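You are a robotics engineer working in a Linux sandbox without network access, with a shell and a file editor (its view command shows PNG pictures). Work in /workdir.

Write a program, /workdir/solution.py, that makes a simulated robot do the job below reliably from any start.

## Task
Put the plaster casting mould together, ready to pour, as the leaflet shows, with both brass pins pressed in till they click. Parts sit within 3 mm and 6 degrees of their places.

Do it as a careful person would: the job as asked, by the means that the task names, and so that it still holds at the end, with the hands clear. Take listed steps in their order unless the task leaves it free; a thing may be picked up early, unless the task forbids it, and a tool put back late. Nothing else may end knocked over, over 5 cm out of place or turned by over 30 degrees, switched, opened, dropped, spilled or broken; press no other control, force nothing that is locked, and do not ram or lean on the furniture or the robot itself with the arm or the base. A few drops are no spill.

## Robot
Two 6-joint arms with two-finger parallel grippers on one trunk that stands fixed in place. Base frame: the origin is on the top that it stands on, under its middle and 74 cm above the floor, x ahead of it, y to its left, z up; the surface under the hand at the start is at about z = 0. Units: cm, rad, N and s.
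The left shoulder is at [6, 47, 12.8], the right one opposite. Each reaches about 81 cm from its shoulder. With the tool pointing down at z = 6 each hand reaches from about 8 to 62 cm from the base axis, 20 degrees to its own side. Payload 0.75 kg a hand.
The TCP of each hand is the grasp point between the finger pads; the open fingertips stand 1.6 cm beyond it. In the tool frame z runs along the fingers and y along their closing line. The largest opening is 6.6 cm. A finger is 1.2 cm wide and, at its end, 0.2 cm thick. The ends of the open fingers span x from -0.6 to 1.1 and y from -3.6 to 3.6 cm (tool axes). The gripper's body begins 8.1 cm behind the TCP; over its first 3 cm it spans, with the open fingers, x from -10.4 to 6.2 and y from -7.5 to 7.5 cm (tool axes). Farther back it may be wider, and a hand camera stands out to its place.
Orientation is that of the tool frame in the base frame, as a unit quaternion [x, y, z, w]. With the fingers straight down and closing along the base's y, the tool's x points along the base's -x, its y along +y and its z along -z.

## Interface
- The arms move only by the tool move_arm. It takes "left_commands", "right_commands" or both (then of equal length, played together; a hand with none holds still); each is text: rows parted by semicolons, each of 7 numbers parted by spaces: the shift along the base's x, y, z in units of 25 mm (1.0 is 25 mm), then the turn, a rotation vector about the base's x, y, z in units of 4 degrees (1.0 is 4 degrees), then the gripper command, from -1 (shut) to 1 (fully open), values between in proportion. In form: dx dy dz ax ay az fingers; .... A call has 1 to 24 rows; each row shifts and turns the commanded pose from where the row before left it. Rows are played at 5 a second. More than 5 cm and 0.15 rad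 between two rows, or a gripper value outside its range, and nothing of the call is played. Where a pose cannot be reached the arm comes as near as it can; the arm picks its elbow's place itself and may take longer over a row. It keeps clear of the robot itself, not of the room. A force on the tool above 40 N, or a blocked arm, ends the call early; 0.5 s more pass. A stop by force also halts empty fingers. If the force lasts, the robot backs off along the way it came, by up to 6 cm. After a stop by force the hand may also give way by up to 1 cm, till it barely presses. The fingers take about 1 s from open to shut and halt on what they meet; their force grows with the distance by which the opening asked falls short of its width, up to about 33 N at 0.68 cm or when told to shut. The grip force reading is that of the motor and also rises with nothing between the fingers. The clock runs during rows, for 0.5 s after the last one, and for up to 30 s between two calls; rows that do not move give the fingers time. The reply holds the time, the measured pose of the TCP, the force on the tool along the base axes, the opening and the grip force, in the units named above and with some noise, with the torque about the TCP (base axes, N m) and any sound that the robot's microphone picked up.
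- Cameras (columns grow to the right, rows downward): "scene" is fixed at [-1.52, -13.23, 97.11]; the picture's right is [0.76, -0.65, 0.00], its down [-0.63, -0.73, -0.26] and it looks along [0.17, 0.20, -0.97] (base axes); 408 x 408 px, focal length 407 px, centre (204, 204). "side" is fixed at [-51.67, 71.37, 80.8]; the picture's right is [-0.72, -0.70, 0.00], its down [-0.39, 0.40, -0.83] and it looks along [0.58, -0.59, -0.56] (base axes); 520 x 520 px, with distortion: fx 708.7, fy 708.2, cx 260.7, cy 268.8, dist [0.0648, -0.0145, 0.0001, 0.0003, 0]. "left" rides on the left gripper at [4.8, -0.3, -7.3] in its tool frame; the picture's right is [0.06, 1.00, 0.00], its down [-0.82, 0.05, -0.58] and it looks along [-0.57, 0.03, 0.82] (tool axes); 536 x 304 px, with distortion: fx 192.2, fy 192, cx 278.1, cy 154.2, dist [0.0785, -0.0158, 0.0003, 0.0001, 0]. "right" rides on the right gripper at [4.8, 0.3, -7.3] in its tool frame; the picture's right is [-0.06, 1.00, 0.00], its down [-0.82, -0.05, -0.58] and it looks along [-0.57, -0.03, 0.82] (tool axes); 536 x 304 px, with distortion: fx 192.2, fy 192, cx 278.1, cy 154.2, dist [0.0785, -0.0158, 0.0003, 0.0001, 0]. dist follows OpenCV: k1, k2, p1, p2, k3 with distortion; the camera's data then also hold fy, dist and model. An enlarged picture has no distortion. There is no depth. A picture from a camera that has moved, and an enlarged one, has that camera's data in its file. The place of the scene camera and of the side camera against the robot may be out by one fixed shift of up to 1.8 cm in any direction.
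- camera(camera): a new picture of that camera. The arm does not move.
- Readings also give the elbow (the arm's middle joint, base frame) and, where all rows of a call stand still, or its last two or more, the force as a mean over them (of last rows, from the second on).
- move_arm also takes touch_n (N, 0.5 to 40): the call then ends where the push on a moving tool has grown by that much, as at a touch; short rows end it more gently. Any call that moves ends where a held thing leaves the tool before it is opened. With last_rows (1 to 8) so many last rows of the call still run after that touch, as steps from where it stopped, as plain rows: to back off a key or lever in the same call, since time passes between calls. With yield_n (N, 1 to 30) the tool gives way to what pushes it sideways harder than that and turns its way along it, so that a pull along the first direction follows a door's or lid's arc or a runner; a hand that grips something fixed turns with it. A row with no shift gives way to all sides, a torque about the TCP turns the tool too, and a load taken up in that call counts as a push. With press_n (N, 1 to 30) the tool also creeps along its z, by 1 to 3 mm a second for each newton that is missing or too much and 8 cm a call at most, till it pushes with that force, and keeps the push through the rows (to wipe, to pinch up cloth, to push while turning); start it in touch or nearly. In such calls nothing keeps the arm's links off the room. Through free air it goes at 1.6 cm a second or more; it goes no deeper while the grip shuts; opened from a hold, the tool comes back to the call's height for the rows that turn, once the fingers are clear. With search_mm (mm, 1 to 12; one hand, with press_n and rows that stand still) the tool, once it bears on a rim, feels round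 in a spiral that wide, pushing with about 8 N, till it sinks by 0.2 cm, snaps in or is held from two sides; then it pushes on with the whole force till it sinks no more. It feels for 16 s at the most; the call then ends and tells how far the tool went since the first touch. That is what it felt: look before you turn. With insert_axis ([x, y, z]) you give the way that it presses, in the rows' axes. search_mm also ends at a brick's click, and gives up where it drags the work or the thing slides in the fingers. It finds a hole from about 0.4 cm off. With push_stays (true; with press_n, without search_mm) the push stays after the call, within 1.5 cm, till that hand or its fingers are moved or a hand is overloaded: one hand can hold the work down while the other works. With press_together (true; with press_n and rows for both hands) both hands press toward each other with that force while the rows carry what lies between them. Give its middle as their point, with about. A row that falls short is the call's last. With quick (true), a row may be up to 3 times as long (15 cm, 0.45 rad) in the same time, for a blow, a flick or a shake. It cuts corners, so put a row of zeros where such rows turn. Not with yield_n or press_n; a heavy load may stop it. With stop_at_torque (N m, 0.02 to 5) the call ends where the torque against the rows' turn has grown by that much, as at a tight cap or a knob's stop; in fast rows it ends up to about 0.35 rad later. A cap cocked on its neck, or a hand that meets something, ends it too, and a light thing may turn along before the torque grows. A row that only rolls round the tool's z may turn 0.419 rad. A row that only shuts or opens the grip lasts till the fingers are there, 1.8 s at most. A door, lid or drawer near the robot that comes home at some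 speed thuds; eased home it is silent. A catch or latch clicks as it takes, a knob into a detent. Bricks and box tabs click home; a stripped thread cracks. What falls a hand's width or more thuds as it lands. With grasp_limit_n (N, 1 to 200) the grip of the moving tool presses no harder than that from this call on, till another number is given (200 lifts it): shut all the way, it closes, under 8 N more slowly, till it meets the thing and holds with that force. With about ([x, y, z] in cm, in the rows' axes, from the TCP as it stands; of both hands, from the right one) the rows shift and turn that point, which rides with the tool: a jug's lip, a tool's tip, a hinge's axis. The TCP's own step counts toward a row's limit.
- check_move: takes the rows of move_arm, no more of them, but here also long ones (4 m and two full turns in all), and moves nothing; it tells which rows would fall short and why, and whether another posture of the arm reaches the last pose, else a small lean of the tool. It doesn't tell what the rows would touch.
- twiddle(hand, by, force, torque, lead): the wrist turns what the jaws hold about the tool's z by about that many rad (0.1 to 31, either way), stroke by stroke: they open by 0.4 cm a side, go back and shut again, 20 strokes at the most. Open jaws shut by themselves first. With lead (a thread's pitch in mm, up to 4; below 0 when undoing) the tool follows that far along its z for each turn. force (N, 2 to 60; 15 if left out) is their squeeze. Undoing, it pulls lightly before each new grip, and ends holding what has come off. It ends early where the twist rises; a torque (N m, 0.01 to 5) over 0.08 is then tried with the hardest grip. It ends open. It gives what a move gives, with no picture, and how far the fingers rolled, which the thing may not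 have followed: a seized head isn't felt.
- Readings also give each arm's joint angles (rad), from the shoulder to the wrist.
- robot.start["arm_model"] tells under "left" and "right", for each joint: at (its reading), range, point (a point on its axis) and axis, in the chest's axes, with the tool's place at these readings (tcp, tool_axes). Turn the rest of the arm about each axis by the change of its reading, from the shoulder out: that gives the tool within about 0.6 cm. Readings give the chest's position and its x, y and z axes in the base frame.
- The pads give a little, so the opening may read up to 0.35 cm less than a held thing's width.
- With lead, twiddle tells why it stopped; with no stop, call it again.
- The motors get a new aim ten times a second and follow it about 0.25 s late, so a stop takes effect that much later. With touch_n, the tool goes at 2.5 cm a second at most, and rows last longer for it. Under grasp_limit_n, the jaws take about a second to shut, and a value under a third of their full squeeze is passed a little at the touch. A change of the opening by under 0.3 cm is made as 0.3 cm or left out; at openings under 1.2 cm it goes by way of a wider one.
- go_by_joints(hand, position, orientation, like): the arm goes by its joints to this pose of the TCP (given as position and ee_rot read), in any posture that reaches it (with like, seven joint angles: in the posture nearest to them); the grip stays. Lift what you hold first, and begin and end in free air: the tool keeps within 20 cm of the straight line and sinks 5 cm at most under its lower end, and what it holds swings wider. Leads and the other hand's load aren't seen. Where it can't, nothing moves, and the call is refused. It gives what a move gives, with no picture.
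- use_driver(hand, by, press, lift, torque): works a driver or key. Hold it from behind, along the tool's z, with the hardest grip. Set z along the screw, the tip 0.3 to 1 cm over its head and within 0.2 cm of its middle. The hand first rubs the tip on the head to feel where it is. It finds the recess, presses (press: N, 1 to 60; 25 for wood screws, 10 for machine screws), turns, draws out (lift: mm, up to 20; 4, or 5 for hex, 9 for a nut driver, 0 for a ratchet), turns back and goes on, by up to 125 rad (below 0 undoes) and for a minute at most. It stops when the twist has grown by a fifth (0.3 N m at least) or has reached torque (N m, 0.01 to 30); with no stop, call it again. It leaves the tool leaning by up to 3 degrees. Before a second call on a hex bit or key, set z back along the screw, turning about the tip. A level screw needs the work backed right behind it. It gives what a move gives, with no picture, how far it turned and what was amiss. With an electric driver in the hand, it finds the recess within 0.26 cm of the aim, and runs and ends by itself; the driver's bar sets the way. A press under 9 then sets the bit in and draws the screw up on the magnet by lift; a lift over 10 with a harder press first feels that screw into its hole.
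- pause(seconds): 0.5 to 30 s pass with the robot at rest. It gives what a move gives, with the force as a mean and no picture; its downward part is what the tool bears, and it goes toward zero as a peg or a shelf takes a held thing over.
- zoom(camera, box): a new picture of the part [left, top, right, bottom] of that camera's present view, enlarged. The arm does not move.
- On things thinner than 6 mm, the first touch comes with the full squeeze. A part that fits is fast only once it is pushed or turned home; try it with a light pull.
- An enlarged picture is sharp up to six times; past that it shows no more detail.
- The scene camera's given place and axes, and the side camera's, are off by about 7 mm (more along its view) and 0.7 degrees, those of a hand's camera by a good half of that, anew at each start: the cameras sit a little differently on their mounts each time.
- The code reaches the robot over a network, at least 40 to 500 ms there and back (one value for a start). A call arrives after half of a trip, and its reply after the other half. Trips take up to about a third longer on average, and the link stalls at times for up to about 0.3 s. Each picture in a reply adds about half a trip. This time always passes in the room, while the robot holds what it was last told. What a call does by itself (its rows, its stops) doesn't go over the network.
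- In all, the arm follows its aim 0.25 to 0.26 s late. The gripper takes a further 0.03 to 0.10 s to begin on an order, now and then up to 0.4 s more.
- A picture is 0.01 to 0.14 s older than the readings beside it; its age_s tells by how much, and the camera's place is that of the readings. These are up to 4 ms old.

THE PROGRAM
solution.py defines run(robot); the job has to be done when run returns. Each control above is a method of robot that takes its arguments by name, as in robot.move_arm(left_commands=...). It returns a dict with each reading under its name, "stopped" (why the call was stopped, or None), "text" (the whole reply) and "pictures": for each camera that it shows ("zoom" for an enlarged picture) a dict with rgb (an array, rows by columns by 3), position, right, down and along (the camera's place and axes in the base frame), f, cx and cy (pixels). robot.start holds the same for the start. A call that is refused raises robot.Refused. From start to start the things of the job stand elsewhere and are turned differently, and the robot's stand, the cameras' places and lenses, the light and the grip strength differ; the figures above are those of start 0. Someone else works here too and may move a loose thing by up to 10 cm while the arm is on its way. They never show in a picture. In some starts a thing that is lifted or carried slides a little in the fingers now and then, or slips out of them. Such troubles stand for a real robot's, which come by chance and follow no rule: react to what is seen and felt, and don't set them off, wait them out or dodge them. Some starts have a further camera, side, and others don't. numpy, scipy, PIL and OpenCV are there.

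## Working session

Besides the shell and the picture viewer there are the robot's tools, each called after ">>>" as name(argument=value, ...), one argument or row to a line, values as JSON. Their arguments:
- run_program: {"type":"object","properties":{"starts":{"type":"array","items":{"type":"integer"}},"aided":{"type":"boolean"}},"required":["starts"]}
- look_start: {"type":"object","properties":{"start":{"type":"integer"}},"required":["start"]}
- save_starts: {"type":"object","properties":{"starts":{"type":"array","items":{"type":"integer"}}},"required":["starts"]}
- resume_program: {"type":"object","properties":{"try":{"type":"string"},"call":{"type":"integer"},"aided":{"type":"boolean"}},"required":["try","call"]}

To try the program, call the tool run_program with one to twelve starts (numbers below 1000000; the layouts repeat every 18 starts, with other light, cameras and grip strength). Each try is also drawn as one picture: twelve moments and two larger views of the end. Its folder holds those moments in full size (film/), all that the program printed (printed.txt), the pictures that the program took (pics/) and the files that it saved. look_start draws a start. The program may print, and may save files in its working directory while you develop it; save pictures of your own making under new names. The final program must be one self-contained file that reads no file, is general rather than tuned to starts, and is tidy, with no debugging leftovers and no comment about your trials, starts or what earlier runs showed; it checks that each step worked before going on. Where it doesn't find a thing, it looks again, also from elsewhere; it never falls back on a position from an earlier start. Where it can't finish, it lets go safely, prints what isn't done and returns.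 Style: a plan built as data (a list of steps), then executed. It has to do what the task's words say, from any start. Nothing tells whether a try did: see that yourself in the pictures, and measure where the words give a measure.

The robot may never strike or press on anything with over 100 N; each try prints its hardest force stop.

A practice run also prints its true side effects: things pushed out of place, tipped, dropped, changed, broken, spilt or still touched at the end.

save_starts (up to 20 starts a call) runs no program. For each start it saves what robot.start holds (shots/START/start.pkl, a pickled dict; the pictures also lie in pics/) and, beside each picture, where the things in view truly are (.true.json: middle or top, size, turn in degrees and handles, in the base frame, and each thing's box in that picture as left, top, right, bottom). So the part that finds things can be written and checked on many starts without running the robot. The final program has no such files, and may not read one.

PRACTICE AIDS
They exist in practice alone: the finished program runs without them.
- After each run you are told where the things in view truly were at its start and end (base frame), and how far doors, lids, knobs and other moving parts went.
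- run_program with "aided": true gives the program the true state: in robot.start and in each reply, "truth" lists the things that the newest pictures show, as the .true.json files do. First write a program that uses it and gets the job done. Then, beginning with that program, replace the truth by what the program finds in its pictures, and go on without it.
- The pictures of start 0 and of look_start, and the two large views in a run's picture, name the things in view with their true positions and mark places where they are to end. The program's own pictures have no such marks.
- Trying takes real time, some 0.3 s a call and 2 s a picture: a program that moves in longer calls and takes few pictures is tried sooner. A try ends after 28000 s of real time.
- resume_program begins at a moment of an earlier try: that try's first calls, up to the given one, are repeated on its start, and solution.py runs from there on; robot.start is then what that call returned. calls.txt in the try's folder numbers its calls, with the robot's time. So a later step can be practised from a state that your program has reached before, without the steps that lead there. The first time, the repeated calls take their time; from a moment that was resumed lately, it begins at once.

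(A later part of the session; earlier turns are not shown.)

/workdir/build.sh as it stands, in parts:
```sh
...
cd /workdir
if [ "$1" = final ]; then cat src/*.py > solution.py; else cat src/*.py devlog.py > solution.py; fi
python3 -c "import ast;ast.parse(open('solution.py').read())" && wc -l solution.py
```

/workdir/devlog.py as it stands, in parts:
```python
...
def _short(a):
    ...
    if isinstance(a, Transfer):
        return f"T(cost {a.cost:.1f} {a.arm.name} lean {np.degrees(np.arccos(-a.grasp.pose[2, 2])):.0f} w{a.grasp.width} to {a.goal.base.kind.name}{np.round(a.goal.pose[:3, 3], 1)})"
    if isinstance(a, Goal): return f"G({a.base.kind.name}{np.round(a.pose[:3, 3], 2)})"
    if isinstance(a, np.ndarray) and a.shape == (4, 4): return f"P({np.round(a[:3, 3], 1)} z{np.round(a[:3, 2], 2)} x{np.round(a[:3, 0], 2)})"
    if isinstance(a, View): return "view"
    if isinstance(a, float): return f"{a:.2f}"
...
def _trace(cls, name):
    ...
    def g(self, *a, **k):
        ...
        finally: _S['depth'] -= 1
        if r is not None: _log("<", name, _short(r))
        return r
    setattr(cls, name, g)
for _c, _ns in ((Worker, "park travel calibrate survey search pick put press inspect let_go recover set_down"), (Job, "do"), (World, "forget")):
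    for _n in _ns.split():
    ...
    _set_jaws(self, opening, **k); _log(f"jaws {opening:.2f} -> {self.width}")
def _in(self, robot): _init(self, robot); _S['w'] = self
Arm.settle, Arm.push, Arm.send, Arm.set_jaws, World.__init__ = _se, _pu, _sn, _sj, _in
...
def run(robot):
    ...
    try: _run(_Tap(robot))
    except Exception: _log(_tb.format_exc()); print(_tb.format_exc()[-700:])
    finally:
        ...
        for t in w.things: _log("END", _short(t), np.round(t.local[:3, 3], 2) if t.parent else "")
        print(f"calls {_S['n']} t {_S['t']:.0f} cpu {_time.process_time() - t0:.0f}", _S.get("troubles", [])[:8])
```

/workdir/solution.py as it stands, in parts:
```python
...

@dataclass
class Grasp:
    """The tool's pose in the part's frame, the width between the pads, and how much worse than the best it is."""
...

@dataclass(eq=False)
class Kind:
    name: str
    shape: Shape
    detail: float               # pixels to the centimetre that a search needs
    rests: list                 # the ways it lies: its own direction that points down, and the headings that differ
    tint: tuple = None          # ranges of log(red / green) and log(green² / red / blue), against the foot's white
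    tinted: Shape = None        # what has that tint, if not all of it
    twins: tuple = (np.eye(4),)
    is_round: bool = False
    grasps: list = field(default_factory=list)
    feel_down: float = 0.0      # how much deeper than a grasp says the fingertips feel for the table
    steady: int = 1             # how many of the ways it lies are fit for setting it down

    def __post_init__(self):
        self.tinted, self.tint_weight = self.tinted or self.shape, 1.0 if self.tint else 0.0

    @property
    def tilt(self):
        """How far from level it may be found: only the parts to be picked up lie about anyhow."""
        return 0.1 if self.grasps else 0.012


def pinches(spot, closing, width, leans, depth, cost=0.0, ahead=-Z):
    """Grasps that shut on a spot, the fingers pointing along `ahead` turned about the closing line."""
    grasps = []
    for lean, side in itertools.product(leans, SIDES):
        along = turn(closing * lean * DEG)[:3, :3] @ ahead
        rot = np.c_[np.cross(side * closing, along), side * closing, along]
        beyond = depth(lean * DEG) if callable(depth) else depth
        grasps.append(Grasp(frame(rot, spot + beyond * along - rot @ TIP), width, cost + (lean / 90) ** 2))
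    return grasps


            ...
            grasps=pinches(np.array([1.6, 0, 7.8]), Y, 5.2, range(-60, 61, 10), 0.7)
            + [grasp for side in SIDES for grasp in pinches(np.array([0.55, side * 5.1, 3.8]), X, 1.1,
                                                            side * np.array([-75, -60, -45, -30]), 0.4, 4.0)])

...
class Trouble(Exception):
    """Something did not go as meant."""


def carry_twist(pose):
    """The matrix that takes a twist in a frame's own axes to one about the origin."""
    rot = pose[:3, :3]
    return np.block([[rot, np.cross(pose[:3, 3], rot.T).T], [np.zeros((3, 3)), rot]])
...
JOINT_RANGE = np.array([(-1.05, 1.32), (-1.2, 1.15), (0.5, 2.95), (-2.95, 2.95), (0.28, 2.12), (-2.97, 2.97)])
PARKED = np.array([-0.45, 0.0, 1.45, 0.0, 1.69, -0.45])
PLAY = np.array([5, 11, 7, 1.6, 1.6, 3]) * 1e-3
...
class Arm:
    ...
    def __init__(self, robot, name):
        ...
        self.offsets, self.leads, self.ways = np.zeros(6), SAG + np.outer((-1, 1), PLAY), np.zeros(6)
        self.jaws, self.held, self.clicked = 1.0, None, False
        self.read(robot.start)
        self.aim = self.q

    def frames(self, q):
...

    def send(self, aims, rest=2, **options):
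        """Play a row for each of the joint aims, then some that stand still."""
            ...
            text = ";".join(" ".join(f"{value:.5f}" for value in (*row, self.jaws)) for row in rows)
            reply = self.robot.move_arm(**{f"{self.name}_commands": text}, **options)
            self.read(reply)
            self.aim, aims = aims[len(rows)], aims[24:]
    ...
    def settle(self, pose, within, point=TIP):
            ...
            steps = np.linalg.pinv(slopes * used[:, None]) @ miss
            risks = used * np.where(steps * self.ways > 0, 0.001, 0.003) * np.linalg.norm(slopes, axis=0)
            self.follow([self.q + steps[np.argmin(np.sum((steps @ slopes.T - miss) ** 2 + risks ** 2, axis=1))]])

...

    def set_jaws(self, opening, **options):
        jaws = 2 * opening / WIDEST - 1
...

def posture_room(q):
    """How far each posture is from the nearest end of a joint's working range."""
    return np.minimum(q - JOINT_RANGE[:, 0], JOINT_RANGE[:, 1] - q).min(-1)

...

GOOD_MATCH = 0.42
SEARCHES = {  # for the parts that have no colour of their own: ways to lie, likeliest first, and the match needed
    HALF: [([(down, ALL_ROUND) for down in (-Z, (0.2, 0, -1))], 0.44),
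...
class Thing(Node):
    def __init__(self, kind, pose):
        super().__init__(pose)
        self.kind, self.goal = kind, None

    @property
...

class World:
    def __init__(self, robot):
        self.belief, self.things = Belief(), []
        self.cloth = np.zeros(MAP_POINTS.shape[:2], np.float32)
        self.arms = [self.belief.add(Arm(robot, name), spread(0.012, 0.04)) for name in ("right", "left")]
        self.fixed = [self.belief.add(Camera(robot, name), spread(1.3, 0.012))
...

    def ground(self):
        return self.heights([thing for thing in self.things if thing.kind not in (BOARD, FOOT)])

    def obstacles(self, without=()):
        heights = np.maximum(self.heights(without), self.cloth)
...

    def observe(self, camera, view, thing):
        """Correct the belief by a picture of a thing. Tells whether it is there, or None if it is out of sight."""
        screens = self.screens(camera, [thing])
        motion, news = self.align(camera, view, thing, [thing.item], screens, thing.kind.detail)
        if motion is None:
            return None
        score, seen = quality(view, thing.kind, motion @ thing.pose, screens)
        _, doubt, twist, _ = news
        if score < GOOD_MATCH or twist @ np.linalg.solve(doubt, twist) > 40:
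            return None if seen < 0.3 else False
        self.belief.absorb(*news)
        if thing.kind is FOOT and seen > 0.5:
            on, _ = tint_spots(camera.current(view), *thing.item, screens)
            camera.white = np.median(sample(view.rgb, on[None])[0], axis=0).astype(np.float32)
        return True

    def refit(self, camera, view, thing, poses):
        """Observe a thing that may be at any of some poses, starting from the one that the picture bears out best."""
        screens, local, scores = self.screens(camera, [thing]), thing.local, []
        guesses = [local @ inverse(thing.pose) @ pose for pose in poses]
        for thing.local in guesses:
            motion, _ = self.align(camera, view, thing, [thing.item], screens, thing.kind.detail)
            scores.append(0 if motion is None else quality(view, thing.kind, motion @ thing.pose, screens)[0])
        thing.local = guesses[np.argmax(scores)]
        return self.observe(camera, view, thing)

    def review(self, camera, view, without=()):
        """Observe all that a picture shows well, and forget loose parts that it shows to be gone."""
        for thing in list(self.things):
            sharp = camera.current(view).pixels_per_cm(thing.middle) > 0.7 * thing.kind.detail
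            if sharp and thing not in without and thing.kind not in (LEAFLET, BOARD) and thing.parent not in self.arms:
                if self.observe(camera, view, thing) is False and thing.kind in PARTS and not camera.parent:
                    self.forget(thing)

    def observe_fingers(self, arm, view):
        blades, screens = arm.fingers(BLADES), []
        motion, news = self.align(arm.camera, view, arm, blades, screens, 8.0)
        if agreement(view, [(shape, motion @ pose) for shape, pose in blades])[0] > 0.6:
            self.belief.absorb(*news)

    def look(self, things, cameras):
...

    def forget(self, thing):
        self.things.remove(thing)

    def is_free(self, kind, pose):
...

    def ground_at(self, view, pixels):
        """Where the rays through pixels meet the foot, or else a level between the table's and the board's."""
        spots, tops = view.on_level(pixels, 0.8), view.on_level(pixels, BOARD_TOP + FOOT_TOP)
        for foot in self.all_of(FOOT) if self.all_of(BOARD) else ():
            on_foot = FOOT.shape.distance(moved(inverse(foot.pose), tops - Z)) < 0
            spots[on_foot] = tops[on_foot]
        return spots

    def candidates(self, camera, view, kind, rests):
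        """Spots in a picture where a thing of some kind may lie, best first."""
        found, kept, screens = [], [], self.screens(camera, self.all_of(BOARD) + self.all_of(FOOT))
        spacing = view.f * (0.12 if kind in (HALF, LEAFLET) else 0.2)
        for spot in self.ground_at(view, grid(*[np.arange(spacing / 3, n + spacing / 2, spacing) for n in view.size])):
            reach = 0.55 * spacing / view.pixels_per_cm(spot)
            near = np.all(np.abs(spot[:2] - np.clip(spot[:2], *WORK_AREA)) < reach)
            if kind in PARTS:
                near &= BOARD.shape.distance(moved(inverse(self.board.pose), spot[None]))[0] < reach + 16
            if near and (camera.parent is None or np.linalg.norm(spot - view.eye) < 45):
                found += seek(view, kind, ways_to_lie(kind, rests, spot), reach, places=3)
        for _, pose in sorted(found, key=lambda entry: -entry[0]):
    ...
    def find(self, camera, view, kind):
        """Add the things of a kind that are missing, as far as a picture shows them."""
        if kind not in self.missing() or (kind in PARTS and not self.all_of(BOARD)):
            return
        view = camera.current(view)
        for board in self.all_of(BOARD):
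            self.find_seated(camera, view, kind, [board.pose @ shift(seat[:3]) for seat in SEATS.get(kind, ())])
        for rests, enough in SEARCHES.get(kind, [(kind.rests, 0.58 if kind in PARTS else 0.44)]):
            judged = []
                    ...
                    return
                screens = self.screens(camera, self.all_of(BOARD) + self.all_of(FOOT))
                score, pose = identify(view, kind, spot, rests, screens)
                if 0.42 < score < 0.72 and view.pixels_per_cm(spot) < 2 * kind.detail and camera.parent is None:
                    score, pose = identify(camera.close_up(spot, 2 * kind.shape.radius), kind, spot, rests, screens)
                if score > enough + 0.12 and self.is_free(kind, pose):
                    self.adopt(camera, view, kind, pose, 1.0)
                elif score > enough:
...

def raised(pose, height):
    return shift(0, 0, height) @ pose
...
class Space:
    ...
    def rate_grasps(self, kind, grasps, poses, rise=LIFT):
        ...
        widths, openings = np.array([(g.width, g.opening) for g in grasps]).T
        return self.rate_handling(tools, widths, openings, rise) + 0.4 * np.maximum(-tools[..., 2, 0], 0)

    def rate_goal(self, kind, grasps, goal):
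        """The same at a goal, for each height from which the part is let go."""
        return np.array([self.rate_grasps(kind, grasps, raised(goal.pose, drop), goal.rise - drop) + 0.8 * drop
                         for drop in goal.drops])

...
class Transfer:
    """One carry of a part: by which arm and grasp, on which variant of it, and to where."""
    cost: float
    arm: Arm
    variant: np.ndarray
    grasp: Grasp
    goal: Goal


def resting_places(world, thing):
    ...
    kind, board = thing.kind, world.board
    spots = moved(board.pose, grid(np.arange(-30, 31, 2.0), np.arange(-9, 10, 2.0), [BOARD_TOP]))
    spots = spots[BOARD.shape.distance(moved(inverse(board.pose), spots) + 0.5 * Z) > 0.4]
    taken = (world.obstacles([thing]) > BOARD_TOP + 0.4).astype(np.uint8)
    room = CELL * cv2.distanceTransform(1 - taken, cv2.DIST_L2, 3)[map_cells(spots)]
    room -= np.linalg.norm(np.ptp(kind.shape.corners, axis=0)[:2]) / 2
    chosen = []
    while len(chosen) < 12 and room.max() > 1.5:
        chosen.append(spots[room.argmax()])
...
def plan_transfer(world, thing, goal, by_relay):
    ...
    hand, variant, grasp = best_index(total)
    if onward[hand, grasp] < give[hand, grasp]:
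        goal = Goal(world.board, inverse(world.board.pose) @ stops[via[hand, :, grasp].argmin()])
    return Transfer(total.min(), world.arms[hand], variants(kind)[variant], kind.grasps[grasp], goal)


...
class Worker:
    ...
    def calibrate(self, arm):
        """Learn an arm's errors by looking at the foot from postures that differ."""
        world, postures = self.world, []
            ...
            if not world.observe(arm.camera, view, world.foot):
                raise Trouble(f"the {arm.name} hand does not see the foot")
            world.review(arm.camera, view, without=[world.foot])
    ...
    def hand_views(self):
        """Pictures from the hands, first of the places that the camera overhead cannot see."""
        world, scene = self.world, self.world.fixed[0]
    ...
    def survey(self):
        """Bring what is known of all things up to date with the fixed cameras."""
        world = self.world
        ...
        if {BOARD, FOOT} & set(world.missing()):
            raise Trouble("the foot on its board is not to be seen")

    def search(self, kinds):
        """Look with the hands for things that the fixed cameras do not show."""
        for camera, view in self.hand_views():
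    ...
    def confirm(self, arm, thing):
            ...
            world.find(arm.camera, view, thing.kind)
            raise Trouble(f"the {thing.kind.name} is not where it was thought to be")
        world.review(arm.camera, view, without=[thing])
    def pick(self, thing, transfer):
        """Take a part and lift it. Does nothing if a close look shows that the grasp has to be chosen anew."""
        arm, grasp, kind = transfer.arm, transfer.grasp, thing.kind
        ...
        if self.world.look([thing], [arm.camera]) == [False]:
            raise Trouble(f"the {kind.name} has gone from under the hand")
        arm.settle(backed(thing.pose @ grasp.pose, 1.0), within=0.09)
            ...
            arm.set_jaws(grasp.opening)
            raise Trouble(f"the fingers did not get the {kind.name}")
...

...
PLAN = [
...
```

```bash
cd /workdir && cat > e1.py <<'E'
from sub import *
# ---------------- parts
sub('20_','''            + [grasp for side in SIDES for grasp in pinches(np.array([0.55, side * 5.1, 3.8]), X, 1.1,
                                                            side * np.array([-75, -60, -45, -30]), 0.4, 4.0)])''',
'''            + [grasp for side in SIDES for grasp in pinches(np.array([1.3, side * 1.85, 8.2]), X, 2.6,
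                                                            side * np.array([0, -20, -40, -60, -90]), 0.6, 5.5)])''')
# ---------------- arm
sub('40_','PARKED = np.array([-0.45, 0.0, 1.45, 0.0, 1.69, -0.45])','PARKED = np.array([-0.45, 0.0, 1.2, 0.0, 1.94, -0.45])')
sub('40_','''        self.jaws, self.held, self.clicked = 1.0, None, False
''','''        self.jaws, self.held, self.grasp, self.clicked, self.calibrated = 1.0, None, None, False, False
        self.failures = []
''')
sub('40_','''            reply = self.robot.move_arm(**{f"{self.name}_commands": text}, **options)
''','''            reply = self.robot.move_arm(**{f"{self.name}_commands": text})
''')
sub('40_','def send(self, aims, rest=2, **options):','def send(self, aims, rest=2):')
sub('40_','''            risks = used * np.where(steps * self.ways > 0, 0.001, 0.003) * np.linalg.norm(slopes, axis=0)
            self.follow([self.q + steps[np.argmin(np.sum((steps @ slopes.T - miss) ** 2 + risks ** 2, axis=1))]])''',
'''            risks = used * np.where(steps * self.ways > 0, 0.0006, 0.0016) * np.linalg.norm(slopes, axis=0)
            misses = np.sum((steps @ slopes.T - miss) ** 2 + risks ** 2, axis=1)
            if misses.min() > 0.9 * miss @ miss:
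                return
            self.follow([self.q + steps[misses.argmin()]])''')
between('40_','    def set_jaws(','''

def posture_room''','''    def set_jaws(self, opening):
        jaws = 2 * min(opening, WIDEST) / WIDEST - 1
        if abs(jaws - self.jaws) > 0.01:
            self.jaws = jaws
            self.send([], rest=4)

    def take_over(self, rise):
        """Rise by the joints, so that their aims are known from here on."""
        aim = np.clip(self.readings_at(shift(0, 0, rise) @ self.pose), *JOINT_RANGE.T)
        pose = self.frames(aim)[5]
        self.read(self.robot.go_by_joints(hand=self.name, position=pose[:3, 3].tolist(),
                                          orientation=Rotation.from_matrix(pose[:3, :3]).as_quat().tolist(),
                                          like=np.insert(aim, 2, 0).tolist()))
        self.aim, self.leads = aim, SAG + np.outer((-1, 1), PLAY)
''')
# ---------------- world
sub('50_','GOOD_MATCH = 0.42\n','GOOD_MATCH, NO_MATCH = 0.42, 0.28\n')
sub('50_','''        self.kind, self.goal = kind, None
''','''        self.kind, self.goal, self.presses, self.clicked = kind, None, 0, False
''')
sub('50_','''        self.belief, self.things = Belief(), []
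''','''        self.belief, self.things, self.mirages, self.places = Belief(), [], [], places
''')
sub('50_','''class World:
    def __init__(self, robot):
''','''class World:
    """All that is known of the things. `places` lists for each part where it belongs on the foot."""

    def __init__(self, robot, places):
''')
sub('50_','''    def ground(self):
        return self.heights([thing for thing in self.things if thing.kind not in (BOARD, FOOT)])
''','''    def ground(self):
        """The heights of all that loose parts can lie on."""
        return self.heights([thing for thing in self.things if thing.kind not in (BOARD, FOOT) and not thing.goal])
''')
between('50_','    def observe(self','    def observe_fingers','''    def observe(self, camera, view, thing):
        """Correct the belief by a picture of a thing. Tells whether it is there, or None if that cannot be told."""
        screens = self.screens(camera, [thing])
        motion, news = self.align(camera, view, thing, [thing.item], screens, thing.kind.detail)
        if motion is None:
            return None
        score, seen = quality(view, thing.kind, motion @ thing.pose, screens)
        _, doubt, twist, _ = news
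        if score < GOOD_MATCH or twist @ np.linalg.solve(doubt, twist) > 40:
            return None if seen < 0.4 or NO_MATCH < score < GOOD_MATCH else False
        self.belief.absorb(*news)
        if thing.kind is FOOT and seen > 0.5:
            on, _ = tint_spots(camera.current(view), *thing.item, screens)
            camera.white = np.median(sample(view.rgb, on[None])[0], axis=0).astype(np.float32)
        return True

    def refit(self, camera, view, thing, looseness, at, guesses=()):
        """Observe a thing that may have slid or tipped, or be at another guess, taking the least change that fits."""
        screens, known, options = self.screens(camera, [thing]), self.belief.covariance, []
        for (level, scale), guess in itertools.product(enumerate((1, 4, 9)), [thing.local, *guesses]):
            thing.local, self.belief.covariance = guess, known.copy()
            thing.loosen(looseness * scale ** 2, thing.pose @ at)
            motion, news = self.align(camera, view, thing, [thing.item], screens, thing.kind.detail)
            sound = motion is not None and news[2] @ np.linalg.solve(news[1], news[2]) < 25
            score = quality(view, thing.kind, motion @ thing.pose, screens)[0] if sound else 0.0
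            options.append((max(score, GOOD_MATCH) - 0.05 * level, guess, self.belief.covariance))
        _, thing.local, self.belief.covariance = max(options, key=lambda option: option[0])
        return self.observe(camera, view, thing)

    def review(self, camera, view, without=()):
        """Observe all that a picture shows sharply. Gives the things that it shows not to be there."""
        return [thing for thing in self.things
                if thing not in without and thing.kind not in (LEAFLET, BOARD) and thing.parent not in self.arms
                and camera.current(view).pixels_per_cm(thing.middle) > 0.7 * thing.kind.detail
                and self.observe(camera, view, thing) is False]

    def share_seen(self, lens, pose, thing):
        """How much of a thing a camera would see from a pose."""
        view = View(lens.rgb, pose, lens.f, lens.centre)
        screens = [(*other.item, 0.0) for other in self.things if other is not thing] + [(POLE, np.eye(4), 0.0)]
        return in_sight(view, moved(thing.pose, thing.kind.shape.inner), screens).mean()

''')
sub('50_','''    def forget(self, thing):
        self.things.remove(thing)
''','''    def forget(self, thing):
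        self.things = [other for other in self.things if thing not in (other, other.parent)]
''')
between('50_','    def ground_at(self','    def candidates(','''    def ground_at(self, view, pixels):
        """Where the rays through pixels meet the mould, or else a level between the table's and the board's."""
        spots = view.on_level(pixels, 0.8)
        if self.all_of(BOARD) and self.all_of(FOOT):
            mould = [thing for thing in self.things if thing.goal and thing.kind in (HALF, COLLAR)] + [self.foot]
            for level in np.arange(BOARD_TOP + FOOT_TOP, 18, 0.8):
                tops = view.on_level(pixels, level)
                for thing in mould:
                    hit = thing.kind.shape.distance(moved(inverse(thing.pose), tops - 0.4 * Z)) < 0
                    spots[hit] = tops[hit]
        return spots

''')
sub('50_','''        for board in self.all_of(BOARD):
            self.find_seated(camera, view, kind, [board.pose @ shift(seat[:3]) for seat in SEATS.get(kind, ())])
''','''        if kind in PARTS:
            self.find_seated(camera, view, kind, [self.board.pose @ shift(seat[:3]) for seat in SEATS.get(kind, ())]
                             + [self.foot.pose @ place for owner, place in self.places if owner is kind])
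''')
sub('50_','(kind in PARTS and not self.all_of(BOARD)):','(kind in PARTS and {BOARD, FOOT} & set(self.missing())):')
sub('50_','''                screens = self.screens(camera, self.all_of(BOARD) + self.all_of(FOOT))
                score, pose = identify(view, kind, spot, rests, screens)
''','''                if camera.parent is None and any(mirage.kind is kind and np.linalg.norm((mirage.middle - spot)[:2]) < 1.5
                                                 for mirage in self.mirages):
                    continue
                screens = self.screens(camera, self.all_of(BOARD) + self.all_of(FOOT))
                score, pose = identify(view, kind, spot, rests, screens)
''')
sub('50_','''        self.observe(camera, view, thing)
        self.rest(thing)
        return thing
''','''        self.observe(camera, view, thing)
        return thing
''')
sub('50_','self.adopt(camera, view, kind, pose, 1.0)','self.rest(self.adopt(camera, view, kind, pose, 1.0))',0)
# ---------------- planner
sub('60_','''        return self.rate_handling(tools, widths, openings, rise) + 0.4 * np.maximum(-tools[..., 2, 0], 0)
''','''        repeats = sum(3 * np.exp(-np.sum((tools - failed)[..., :3, :] ** 2 * (3, 3, 3, 0.2), axis=(-1, -2)))
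                      for failed in self.arm.failures)
        return self.rate_handling(tools, widths, openings, rise) + 0.4 * np.maximum(-tools[..., 2, 0], 0) + repeats
''')
between('60_','@dataclass\nclass Goal:','def raised(','''@dataclass(eq=False)
class Step:
    """One part to fit, with its pose on the foot."""
    name: str
    kind: Kind
    place: np.ndarray
    entry: float                # how far above its place it meets what takes it
    drops: tuple = (0.0,)       # the heights above its place from which it may be let go
    aside: tuple = (0, 0, 0)    # the side from which it comes in, to keep clear of its neighbours
    rests_on: Kind = FOOT
    press: float = 0.0          # the force with which it may be pressed home
    clicks: bool = False

    @property
    def rise(self):
        return self.entry + 1.8


@dataclass
class Goal:
    """Where a step's part is to go. That follows the parts that bear it, where these sit a little off their places."""
    step: Step
    foot: Thing
    bearers: list

    @property
    def pose(self):
        spot = self.step.place[:3, 3]
        slips = [moved(thing.local @ inverse(thing.goal.step.place), spot) - spot for thing in self.bearers]
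        return self.foot.pose @ shift(np.mean(slips or [0 * spot], axis=0) * (1, 1, 0)) @ self.step.place


''')
sub('60_','''        return np.array([self.rate_grasps(kind, grasps, raised(goal.pose, drop), goal.rise - drop) + 0.8 * drop
                         for drop in goal.drops])''','''        return np.array([self.rate_grasps(kind, grasps, raised(goal.pose, drop), goal.step.rise - drop) + 0.8 * drop
                         for drop in goal.step.drops])''')
sub('60_','''    """One carry of a part: by which arm and grasp, on which variant of it, and to where."""
    cost: float
    arm: Arm
    variant: np.ndarray
    grasp: Grasp
    goal: Goal
''','''    """One carry of a part: by which arm and grasp, on which variant of it, and to which stop if not to its place."""
    cost: float
    thing: Thing
    arm: Arm
    variant: np.ndarray
    grasp: Grasp
    stop: np.ndarray
''')
sub('60_','''    spots = moved(board.pose, grid(np.arange(-30, 31, 2.0), np.arange(-9, 10, 2.0), [BOARD_TOP]))
    spots = spots[BOARD.shape.distance(moved(inverse(board.pose), spots) + 0.5 * Z) > 0.4]
''','''    reach = np.linalg.norm(np.ptp(kind.shape.corners, axis=0)[:2]) / 2
    spots = grid(np.arange(-33, 34, 1.5), np.arange(-12, 13, 1.5), [BOARD_TOP])
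    spots = moved(board.pose, spots[np.all(np.abs(spots[:, :2]) < np.array([33, 12]) - 0.7 * reach, axis=1)])
''')
sub('60_','''    room = CELL * cv2.distanceTransform(1 - taken, cv2.DIST_L2, 3)[map_cells(spots)]
    room -= np.linalg.norm(np.ptp(kind.shape.corners, axis=0)[:2]) / 2
''','''    room = CELL * cv2.distanceTransform(1 - taken, cv2.DIST_L2, 3)[map_cells(spots)] - reach
''')
sub('60_','room.max() > 1.5:','room.max() > 0.8:')
sub('60_','''    if onward[hand, grasp] < give[hand, grasp]:
        goal = Goal(world.board, inverse(world.board.pose) @ stops[via[hand, :, grasp].argmin()])
    return Transfer(total.min(), world.arms[hand], variants(kind)[variant], kind.grasps[grasp], goal)
''','''    stop = stops[via[hand, :, grasp].argmin()] if onward[hand, grasp] < give[hand, grasp] else None
    return Transfer(total.min(), thing, world.arms[hand], variants(kind)[variant], kind.grasps[grasp], stop)
''')
E
python3 e1.py
cat > src/70_skills.py <<'E'


# ------------------------------------------------------------------ what the hands do

NUDGES = 0.12 * np.array([(0, 0, 0), (0, 0, 0), (1, 1, 0), (-1, -1, 0), (1, -1, 0), (-1, 1, 0)])
IN_FINGERS = spread((0.06, 0.015, 0.06), (0.012, 0.028, 0.008))
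AT_REST = spread((0.08, 0.08, 0.12), 0.03)


class Worker:
    def __init__(self, world):
        self.world = world

    def space(self, arm, without=()):
        return Space(arm, Terrain(self.world.obstacles(without)))

    # -------------------------------------------------------------- getting about

    def park(self, arm):
        if np.abs(arm.q - PARKED).max() > 0.2:
            arm.follow(self.space(arm).route(PARKED))

    def travel(self, arm, pose):
        for other in self.world.arms:
            if other is not arm:
                self.park(other)
        arm.follow(self.space(arm).route(arm.readings_at(pose)))

    def get_ready(self):
        """Take both arms up above all things, and aside."""
        for arm in self.world.arms:
            arm.take_over(max(33 - arm.pose[2, 3], 1.0))
            arm.follow([np.r_[arm.q[0], PARKED[1:5], arm.q[5]], PARKED])

    def get_clear(self, arm):
        """Bring a hand out into free air and set down what it still holds."""
        if arm.held and not self.still_holds(arm):
            self.world.forget(arm.held)
            arm.held = None
        if self.space(arm).least_room(arm.q) < 2:
            ways = [Z] if arm.held else [-arm.pose[:3, 2], unit(Z - arm.pose[:3, 2]), Z]
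            for pose in (shift(distance * way) @ arm.pose for distance in (4, 2) for way in ways):
                if posture_room(arm.readings_at(pose)) > -0.03:
                    arm.glide(pose, pace=0.3)
                    break
        if arm.astray:
            arm.take_over(1.0)
        if arm.held:
            self.set_down(arm, resting_places(self.world, arm.held))

    # -------------------------------------------------------------- looking

    def view_of(self, arm, thing, distance, earlier):
        """A picture of a thing from a hand, taken from where it shows well and unlike some earlier postures."""
        poses, costs = self.space(arm).viewpoints(thing.middle, distance)
        postures = arm.readings_at(poses)
        costs += 0.2 * np.linalg.norm(postures - arm.q, axis=1)
        for q in earlier:
            costs += 4 * np.exp(-np.linalg.norm((postures - q) * (2, 2, 2, 1, 1, 0.7), axis=1))
        for k in np.flatnonzero(np.isfinite(costs)):
            costs[k] -= 8 * self.world.share_seen(arm.camera.lens, poses[k] @ arm.camera.local, thing)
        if np.isfinite(costs.min()):
            self.travel(arm, poses[costs.argmin()])
        earlier.append(arm.q)

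    def calibrate(self, arm):
        """Learn an arm's errors by looking at the foot from postures that differ."""
        world, earlier = self.world, []
        for opening, distance in ((WIDEST, 28), (3.5, 24), (1.5, 22), (5.0, 20)):
            self.view_of(arm, world.foot, distance, earlier)
            arm.set_jaws(opening)
            view = arm.camera.picture()
            world.observe_fingers(arm, view)
            if not world.observe(arm.camera, view, world.foot):
                raise Trouble(f"the {arm.name} hand does not see the foot")
            if len(earlier) > 1:
                world.review(arm.camera, view, without=[world.foot])
        arm.calibrated = True

    def hand_views(self):
        """Pictures from the hands, first of the places that the camera overhead cannot see."""
        world, scene = self.world, self.world.fixed[0]
        spots = moved(world.board.pose, grid(np.arange(-42, 43, 1.5), np.arange(-21, 22, 1.5), [1.5]))
        spots = spots[world.obstacles()[map_cells(spots)] < 2]
        unseen = np.where(in_sight(scene.current(scene.lens), spots, world.screens(scene)), 0.05, 1.0)
        near = np.linalg.norm(spots[:, None] - spots, axis=2) < 9
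        for _ in range(10):
            spot, options = spots[np.argmax(near @ unseen)], []
            for arm in world.arms:
                poses, costs = self.space(arm).viewpoints(spot, 26)
                for pose in poses[costs < min(costs.min() + 1.5, 6)]:
                    lens = View(arm.camera.lens.rgb, pose @ arm.camera.local, arm.camera.lens.f, arm.camera.lens.centre)
                    seen = np.linalg.norm(spots - lens.eye, axis=1) < 36
                    seen[seen] = in_sight(lens, spots[seen], [(*thing.item, 0.5) for thing in world.things
                                                              if thing.kind is not BOARD])
                    options.append((unseen @ seen, arm, pose, seen))
            unseen[np.linalg.norm(spots - spot, axis=1) < 9] *= 0.5
            if options:
                _, arm, pose, seen = max(options, key=lambda option: option[0])
                unseen[seen] *= 0.03
                self.travel(arm, pose)
                arm.set_jaws(WIDEST)
                yield arm.camera, arm.camera.picture()

    def survey(self):
        """Bring what is known of all things up to date with the fixed cameras."""
        world = self.world
        for arm in world.arms:
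            self.park(arm)
        for camera in world.fixed:
            view = camera.mosaic()
            for thing in world.review(camera, view):
                if camera is world.fixed[0]:
                    world.forget(thing)
            for kind in world.missing():
                world.find(camera, view, kind)
            if camera is world.fixed[0] and camera.white is not None:
                world.map_cloth(camera, view)
            if not world.missing():
                break
        if {BOARD, FOOT} & set(world.missing()):
            raise Trouble("the foot on its board is not to be seen")

    def search(self, kinds):
        """Look with the hands for things that the fixed cameras do not show."""
        for camera, view in self.hand_views():
            self.world.review(camera, view)
            for kind in self.world.missing():
                self.world.find(camera, view, kind)
            if not set(kinds) & set(self.world.missing()):
                return

    # -------------------------------------------------------------- picking up

    def confirm(self, arm, thing):
        """Look closely at a thing that is about to be taken, and at its neighbours."""
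        world, view = self.world, arm.camera.picture()
        world.observe_fingers(arm, view)
        if not world.refit(arm.camera, view, thing, AT_REST / 2, shift(thing.kind.shape.centre)):
            if world.look([thing], world.fixed) != [False]:
                world.mirages.append(thing)
            world.forget(thing)
            world.find(arm.camera, view, thing.kind)
            raise Trouble(f"the {thing.kind.name} is not where it was thought to be")
        for other in world.review(arm.camera, view, without=[thing]):
            if world.look([other], world.fixed) == [False]:
                raise Trouble(f"the {other.kind.name} has been moved")

    def pick(self, transfer):
        """Take a part and lift it. Does nothing if a close look shows that the grasp has to be chosen anew."""
        thing, arm, grasp, kind = transfer.thing, transfer.arm, transfer.grasp, transfer.thing.kind
        thing.displace(transfer.variant)

        def cost():
            return self.space(arm, [thing]).rate_grasps(kind, [grasp], thing.pose)[0, 0]

        planned = cost()
        self.travel(arm, backed(thing.pose @ grasp.pose, STAND_OFF))
        arm.set_jaws(WIDEST)
        self.confirm(arm, thing)
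        if cost() > planned + 1.5:
            return
        arm.set_jaws(grasp.opening)
        arm.settle(backed(thing.pose @ grasp.pose, 2.4), within=0.15)
        if self.world.look([thing], [arm.camera]) == [False]:
            raise Trouble(f"the {kind.name} has gone from under the hand")
        arm.settle(backed(thing.pose @ grasp.pose, 1.2), within=0.09)
        way = (thing.pose @ grasp.pose - arm.pose)[:3, 3] - kind.feel_down * Z
        blocked = arm.push(unit(way), np.linalg.norm(way), limit=4) < np.linalg.norm(way) - 0.9
        if not blocked:
            arm.set_jaws(0)
        if blocked or not -0.5 < arm.width - grasp.width < 0.35:
            arm.failures.append(thing.pose @ grasp.pose)
            arm.set_jaws(max(grasp.opening, arm.width + 0.4 * (not blocked)))
            raise Trouble(f"the fingers did not get the {kind.name}")
        arm.held, arm.grasp, thing.goal = thing, grasp, None
        thing.ride_on(arm)
        thing.loosen(spread((0.05, 0.2, 0.05), (0.06, 0.04, 0.06)), arm.pose @ shift(TIP))
        arm.glide(raised(arm.pose, LIFT), pace=0.3)
        self.check_hold(arm, arm.camera.picture())

    @staticmethod
    def still_holds(arm):
        return arm.width > min(0.6 * arm.grasp.width, 1.5)

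    def check_hold(self, arm, view):
        """See how the part lies in the fingers, and that it is still there."""
        thing = arm.held
        if not self.still_holds(arm) or self.world.refit(arm.camera, view, thing, IN_FINGERS,
                                                         inverse(thing.local) @ shift(TIP)) is False:
            raise Trouble(f"the {thing.kind.name} has slipped in the {arm.name} hand")

    # -------------------------------------------------------------- putting down

    @staticmethod
    def hold(arm):
        return Grasp(inverse(arm.held.local), arm.grasp.width, 0.0)

    def sight(self, arm, goal, cameras=()):
        """Look at the held part and at what is to take it."""
        world, view = self.world, arm.camera.picture()
        self.check_hold(arm, view)
        if world.observe(arm.camera, view, goal.foot) is False and world.look([goal.foot], world.fixed) != [True]:
            raise Trouble("the foot is not where it was thought to be")
        for thing in world.things:
            if thing.goal:
                world.observe(arm.camera, view, thing)
        world.look([goal.foot, *goal.bearers, arm.held], cameras)

    def put(self, arm, goal):
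        """Bring the held part over its place, lower it in, let go and see how it sits."""
        thing, step = arm.held, goal.step
        costs = self.space(arm).rate_goal(step.kind, [self.hold(arm)], goal)[..., 0]
        if not np.isfinite(costs.min()):
            raise Trouble(f"the {step.name} cannot be put in as it is held")
        drop, variant = best_index(costs)
        drop, aside = step.drops[drop], goal.pose[:3, :3] @ step.aside
        thing.displace(inverse(variants(step.kind)[variant]))

        def over(height, offset):
            return shift(height * Z + offset) @ goal.pose @ inverse(thing.local)

        def lower(limit):
            """Go down to where the part may be let go; gives the height that is left."""
            height = (thing.pose - goal.pose)[2, 3]
            return height - arm.push(-Z, height - drop + 0.5 * (drop == 0), limit, thing.local[:3, 3])

        self.travel(arm, over(step.rise, aside))
        goal.foot.may_have_moved((0.03, 0.03, 0.003), (0.0005, 0.0005, 0.004))
        self.sight(arm, goal, self.world.fixed)
        for nudge in NUDGES:
            for height, offset, within in ((0.8, 0.3 * aside, 0.12), (0.35, nudge, 0.08)):
                arm.settle(over(step.entry + height, offset), within, thing.local[:3, 3])
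                self.sight(arm, goal)
            arm.settle(over(step.entry + 0.35, nudge), 0.055, thing.local[:3, 3])
            left = lower(5)
            if left < max(drop + 0.25, step.entry - 0.35):
                break
            arm.glide(raised(arm.pose, 0.8), pace=0.2)
        else:
            raise Trouble(f"the {step.name} does not go in")
        if left > drop + 0.4:
            lower(10)
        thing.goal, thing.presses, thing.clicked = goal, 0, arm.clicked
        self.let_go(arm, goal.foot)
        self.inspect(arm, thing)

    def set_down(self, arm, poses):
        """Lower the held part onto the board by feel, at the handiest of some poses."""
        thing = arm.held
        costs = self.space(arm).rate_grasps(thing.kind, [self.hold(arm)], poses)
        if not np.isfinite(costs).any():
            raise Trouble(f"there is no room to set the {thing.kind.name} down")
        place, variant, _ = best_index(costs)
        tool = poses[place] @ variants(thing.kind)[variant] @ inverse(thing.local)
        self.travel(arm, raised(tool, LIFT))
        arm.settle(raised(tool, 1.8), within=0.2)
        arm.push(-Z, 3.0, limit=4)
        self.let_go(arm, None)
        thing.may_have_moved(0.15, 0.04)
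        self.world.rest(thing)

    def let_go(self, arm, base):
        thing, arm.held = arm.held, None
        thing.ride_on(base)
        arm.set_jaws(max(arm.grasp.opening, arm.width + 0.8))
        arm.glide(backed(arm.pose, 2), pace=0.2)
        arm.glide(backed(arm.pose, STAND_OFF - 2))

    def inspect(self, arm, thing):
        """See where a part has come to rest after the hand has left it."""
        world, foot, earlier = self.world, thing.goal.foot, []
        left_at, home = thing.local, inverse(foot.pose) @ thing.goal.pose
        for attempt in range(3):
            thing.local = home
            if attempt or world.share_seen(arm.camera.lens, arm.camera.pose, thing) < 0.45 \
                    or self.space(arm).rooms(arm.q, np.array(WIDEST))[0] < 0.5:
                thing.local = blend(home, left_at, 0.3)
                self.view_of(arm, thing, 17, earlier)
            arm.set_jaws(WIDEST)
            view = arm.camera.picture()
            world.review(arm.camera, view, without=[thing])
            if world.refit(arm.camera, view, thing, AT_REST, shift(thing.kind.shape.centre),
                           [left_at, blend(home, left_at, 0.5), home]):
                world.look([foot, thing], world.fixed)
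                return
        world.forget(thing)
        raise Trouble(f"the {thing.kind.name} has not stayed where it was put")

    def press(self, thing):
        """Push a part home from above with the shut fingertips."""
        world, goal = self.world, thing.goal
        top = Z * thing.kind.shape.corners[:, 2].max()
        turns = np.array([turn(Z * heading) @ turn((roll, pitch, 0)) @ DOWN for heading, roll, pitch in
                          grid(np.arange(0, 360, 15), np.arange(-15, 16, 5), np.arange(-35, 36, 5)) * DEG])
        touches = TIP + np.outer(np.clip(-turns[:, 2, 0] * 4, -0.4, 0.4), X)
        tools = np.array([shift(moved(thing.pose, top)) @ tool @ shift(-touch) for tool, touch in zip(turns, touches)])
        travel = max((thing.pose - goal.pose)[2, 3], 0.0)
        costs = np.array([self.space(arm, [thing]).rate([(raised(tools, up), 0.0) for up in (0, -travel, 1.5, 3.5)])
                          + 0.15 * np.linalg.norm(arm.readings_at(tools) - arm.q, axis=1)
                          for arm in world.arms]) + 25 * (1 + turns[:, 2, 2])
        thing.presses += 1
        if not np.isfinite(costs.min()):
            raise Trouble(f"no hand can press on the {thing.kind.name}")
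        hand, k = best_index(costs)
        arm = world.arms[hand]

        def over(height):
            return shift(moved(thing.pose, top) + height * Z) @ turns[k] @ shift(-touches[k])

        self.travel(arm, over(3.5))
        arm.set_jaws(4.0)
        world.look([goal.foot, thing], [arm.camera])
        arm.set_jaws(0)
        arm.settle(over(0.4), within=0.08, point=touches[k])
        arm.push(-Z, travel + 0.9, goal.step.press, touches[k])
        thing.clicked |= arm.clicked
        arm.glide(raised(arm.pose, 1.0), pace=0.2)
        arm.glide(over(3.5))
        self.inspect(arm, thing)
E
cat > src/80_main.py <<'E'


# ------------------------------------------------------------------ the job

def on_foot(x, y, z, heading=0.0):
    return turn(Z * heading) @ shift(x, y, FOOT_TOP + z)


PIN_FIT = dict(entry=1.4, drops=(0.5, 0.85), press=33, clicks=True)
HALF_FIT = dict(entry=2.6, aside=(1.0, 0, 0))
CLAMP_FIT = dict(entry=3.25, drops=(0.0, 0.8, 1.6, 2.4), aside=(0, 0.4, 0), rests_on=HALF, press=15)

PLAN = [
    Step("first pin", PIN, on_foot(PIN_SPACING, 0, -1.4), **PIN_FIT),
    Step("second pin", PIN, on_foot(PIN_SPACING, 0, -1.4, np.pi), **PIN_FIT),
    Step("first half", HALF, on_foot(0, 0, 0), **HALF_FIT),
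    Step("second half", HALF, on_foot(0, 0, 0, np.pi), **HALF_FIT),
    Step("first clamp", CLAMP, on_foot(0, 5.2, 1.75), **CLAMP_FIT),
    Step("second clamp", CLAMP, on_foot(0, 5.2, 1.75, np.pi), **CLAMP_FIT),
    Step("collar", COLLAR, on_foot(0, 0, 9.55), entry=0.65, rests_on=HALF, press=8),
    Step("funnel", FUNNEL, on_foot(0, 0, 10.95), entry=1.8, rests_on=COLLAR),
]

ALLOWED = np.array([0.3, 6 * DEG])
MOST_MOVES, MOST_TRIES = 70, 4


def misfit(kind, pose, place):
    """How far a part's middle is from where it belongs, and by how much it is turned."""
    distance = np.linalg.norm(moved(pose, kind.shape.centre) - moved(place, kind.shape.centre))
    twins = pose @ np.array(kind.twins)
    if kind.is_round:
        return np.array([distance, angle_between(twins[:, :3, 2], place[:3, 2]).min()])
    return np.array([distance, np.linalg.norm(rotvec_of(inverse(place) @ twins), axis=1).min()])


class Job:
    def __init__(self, robot, plan):
        self.robot, self.plan = robot, plan
        self.world = World(robot, [(step.kind, step.place) for step in plan])
        self.worker = Worker(self.world)
        self.tries, self.searched = dict.fromkeys(plan, 0), False

    def fitted(self, step):
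        return next((thing for thing in self.world.things if thing.goal and thing.goal.step is step), None)

    def goal(self, step):
        return Goal(step, self.world.foot, [thing for thing in self.world.all_of(step.rests_on) if thing.goal])

    def is_done(self, step):
        """Whether a step's part sits right: with a margin at first, and just within bounds once that proves hard."""
        thing = self.fitted(step)
        if thing is None:
            return False
        built_on = any(self.fitted(later) for later in self.plan[self.plan.index(step) + 1:])
        share = 1.0 if built_on or self.tries[step] > 2 else 0.7
        if step.clicks and not thing.clicked and thing.presses < 2:
            return False
        return bool(np.all(misfit(step.kind, thing.local, step.place) < share * ALLOWED))

    def left_to_do(self):
        return [step for step in self.plan if not self.is_done(step)]

    def take_stock(self):
        """Free the hands, find all things anew, and see which of them are in their places."""
        world, worker = self.world, self.worker
        for arm in world.arms:
            worker.get_clear(arm)
        worker.survey()
        for arm in world.arms[::-1]:
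            if not arm.calibrated:
                worker.calibrate(arm)
        if set(world.missing()) & set(PARTS):
            worker.search(set(world.missing()) & set(PARTS))
        for step in self.plan:
            for thing in world.all_of(step.kind):
                near = np.all(misfit(step.kind, thing.pose, world.foot.pose @ step.place) < ALLOWED)
                if near and not thing.goal and not self.fitted(step):
                    thing.displace(min(variants(step.kind),
                                       key=lambda variant: gap(thing.pose @ variant, world.foot.pose @ step.place)[1]))
                    thing.goal = self.goal(step)
                    thing.ride_on(world.foot)

    def bring(self, step):
        """Carry a loose part to a step's place, or to where it can be taken better."""
        world, worker, goal = self.world, self.worker, self.goal(step)
        loose = [thing for thing in world.all_of(step.kind) if not thing.goal]
        in_the_way = [thing for thing in loose if np.linalg.norm((thing.pose - goal.pose)[:2, 3]) < thing.kind.shape.radius]
        if not loose:
            raise Trouble(f"the {step.name} is not to be found")
        for by_relay in (False, True):
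            transfer = min((plan_transfer(world, thing, goal, by_relay) for thing in in_the_way or loose),
                           key=lambda option: option.cost)
            if transfer.cost < 1.3 * RELAY_COST:
                break
        if not np.isfinite(transfer.cost):
            raise Trouble(f"no way was found to bring the {step.name}")
        worker.pick(transfer)
        if transfer.arm.held and transfer.stop is None:
            self.tries[step] += 1
            worker.put(transfer.arm, goal)
        elif transfer.arm.held:
            worker.set_down(transfer.arm, transfer.stop[None])

    def advance(self, step):
        """Make one move toward getting a step done."""
        thing = self.fitted(step)
        if thing is None:
            self.bring(step)
            return
        offset = (thing.pose - thing.goal.pose)[:3, 3]
        upright = np.linalg.norm(offset[:2]) < 0.4 and misfit(step.kind, thing.local, step.place)[1] < 12 * DEG
        if upright and (step.clicks or offset[2] > 0.15) and step.press and thing.presses < (4 if step.clicks else 2):
            self.worker.press(thing)
        elif thing.clicked or self.tries[step] >= MOST_TRIES or self.fitted(self.plan[-1]) not in (None, thing):
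            raise GiveUp(f"the {step.name} cannot be made to sit right")
        else:
            thing.goal = None
            thing.ride_on(None)

    def carry_out(self):
        """Work through the plan in its order, taking stock after any trouble and before calling it done."""
        self.worker.get_ready()
        up_to_date = False
        for _ in range(MOST_MOVES):
            try:
                if not up_to_date or not self.left_to_do():
                    self.take_stock()
                    up_to_date = True
                    if not self.left_to_do():
                        return
                self.advance(self.left_to_do()[0])
            except (Trouble, self.robot.Refused) as trouble:
                print(f"Starting over from a fresh look: {trouble}")
                up_to_date = False

    def withdraw(self):
        """Leave nothing in the hands, and the hands clear of everything."""
        for arm in self.world.arms:
            try:
                self.worker.get_clear(arm)
                self.worker.park(arm)
            except (Trouble, self.robot.Refused) as trouble:
                print(f"The {arm.name} arm stays where it is: {trouble}")


def run(robot):
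    job = Job(robot, PLAN)
    try:
        job.carry_out()
    except (GiveUp, Trouble, robot.Refused) as reason:
        print(f"Giving up: {reason}")
    job.withdraw()
    left = [step.name for step in job.left_to_do()]
    print(f"Not done: {', '.join(left)}" if left else "The mould is together and ready to pour.")
E
cat > e1.py <<'E'
from sub import *
sub('40_','''    """Something did not go as meant."""
''','''    """Something did not go as meant."""


class GiveUp(Exception):
    """Going on would do more harm than good."""
''')
sub('40_','''        self.failures = []
''','''        self.astray, self.failures = False, []
''')
sub('40_','''                self.aim = self.q
                raise''','''                self.aim, self.astray = self.q, True
                raise''')
sub('40_','''        self.aim, self.leads = aim, SAG''','''        self.aim, self.astray, self.leads = aim, False, SAG''')
s=open('devlog.py').read()
s=s.replace('''return f"T(cost {a.cost:.1f} {a.arm.name} lean {np.degrees(np.arccos(-a.grasp.pose[2, 2])):.0f} w{a.grasp.width} to {a.goal.base.kind.name}{np.round(a.goal.pose[:3, 3], 1)})"''',
'''return f"T({_short(a.thing)} cost {a.cost:.1f} {a.arm.name} lean {np.degrees(np.arccos(-a.grasp.pose[2, 2])):.0f} w{a.grasp.width} {'' if a.stop is None else 'stop ' + _short(a.stop)})"''')
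s=s.replace('''f"G({a.base.kind.name}{np.round(a.pose[:3, 3], 2)})"''','''f"G({np.round(a.pose[:3, 3], 2)})"''')
s=s.replace('''    if isinstance(a, View)''','''    if isinstance(a, np.ndarray) and a.ndim == 3: return f"{len(a)} poses"
    if isinstance(a, set): a = list(a)
    if isinstance(a, View)''')
s=s.replace('"park travel calibrate survey search pick put press inspect let_go recover set_down"), (Job, "do")','"travel calibrate survey search pick put press inspect let_go get_clear set_down"), (Job, "advance take_stock")')
s=s.replace('def _in(self, robot): _init(self, robot)','def _in(self, *a): _init(self, *a)')
s=s.replace('''        if r is not None: _log("<", name, _short(r))
''','''        if r is not None: _log("<", name, _short(r))
        if name == "inspect": _log("SITS", a[1].goal.step.name, np.round(10 * (moved(a[1].local, a[1].kind.shape.centre) - moved(a[1].goal.step.place, a[1].kind.shape.centre)), 1), f"{np.degrees(misfit(a[1].kind, a[1].local, a[1].goal.step.place)[1]):.1f}deg")
''')
s=s.replace('''print(f"calls {_S['n']} t {_S['t']:.0f} cpu {_time.process_time() - t0:.0f}", _S.get("troubles", [])[:8])''','''print(f"cpu {_time.process_time() - t0:.0f}")''')
s=s.replace('print(_tb.format_exc()[-700:])','print(_tb.format_exc()[-250:])')
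open('devlog.py','w').write(s)
E
python3 e1.py; sed -i 's/, self.searched = dict.fromkeys(plan, 0), False/ = dict.fromkeys(plan, 0)/' src/80_main.py; sh build.sh; python3 -m pyflakes solution.py 2>/dev/null | head; grep -n "goal.base\|\.rise\b\|goal.place\|goal.entry" src/*.py
```

```text
2169 solution.py
src/60_planner.py:106:        return np.array([self.rate_grasps(kind, grasps, raised(goal.pose, drop), goal.step.rise - drop) + 0.8 * drop
src/70_skills.py:228:        self.travel(arm, over(step.rise, aside))
```

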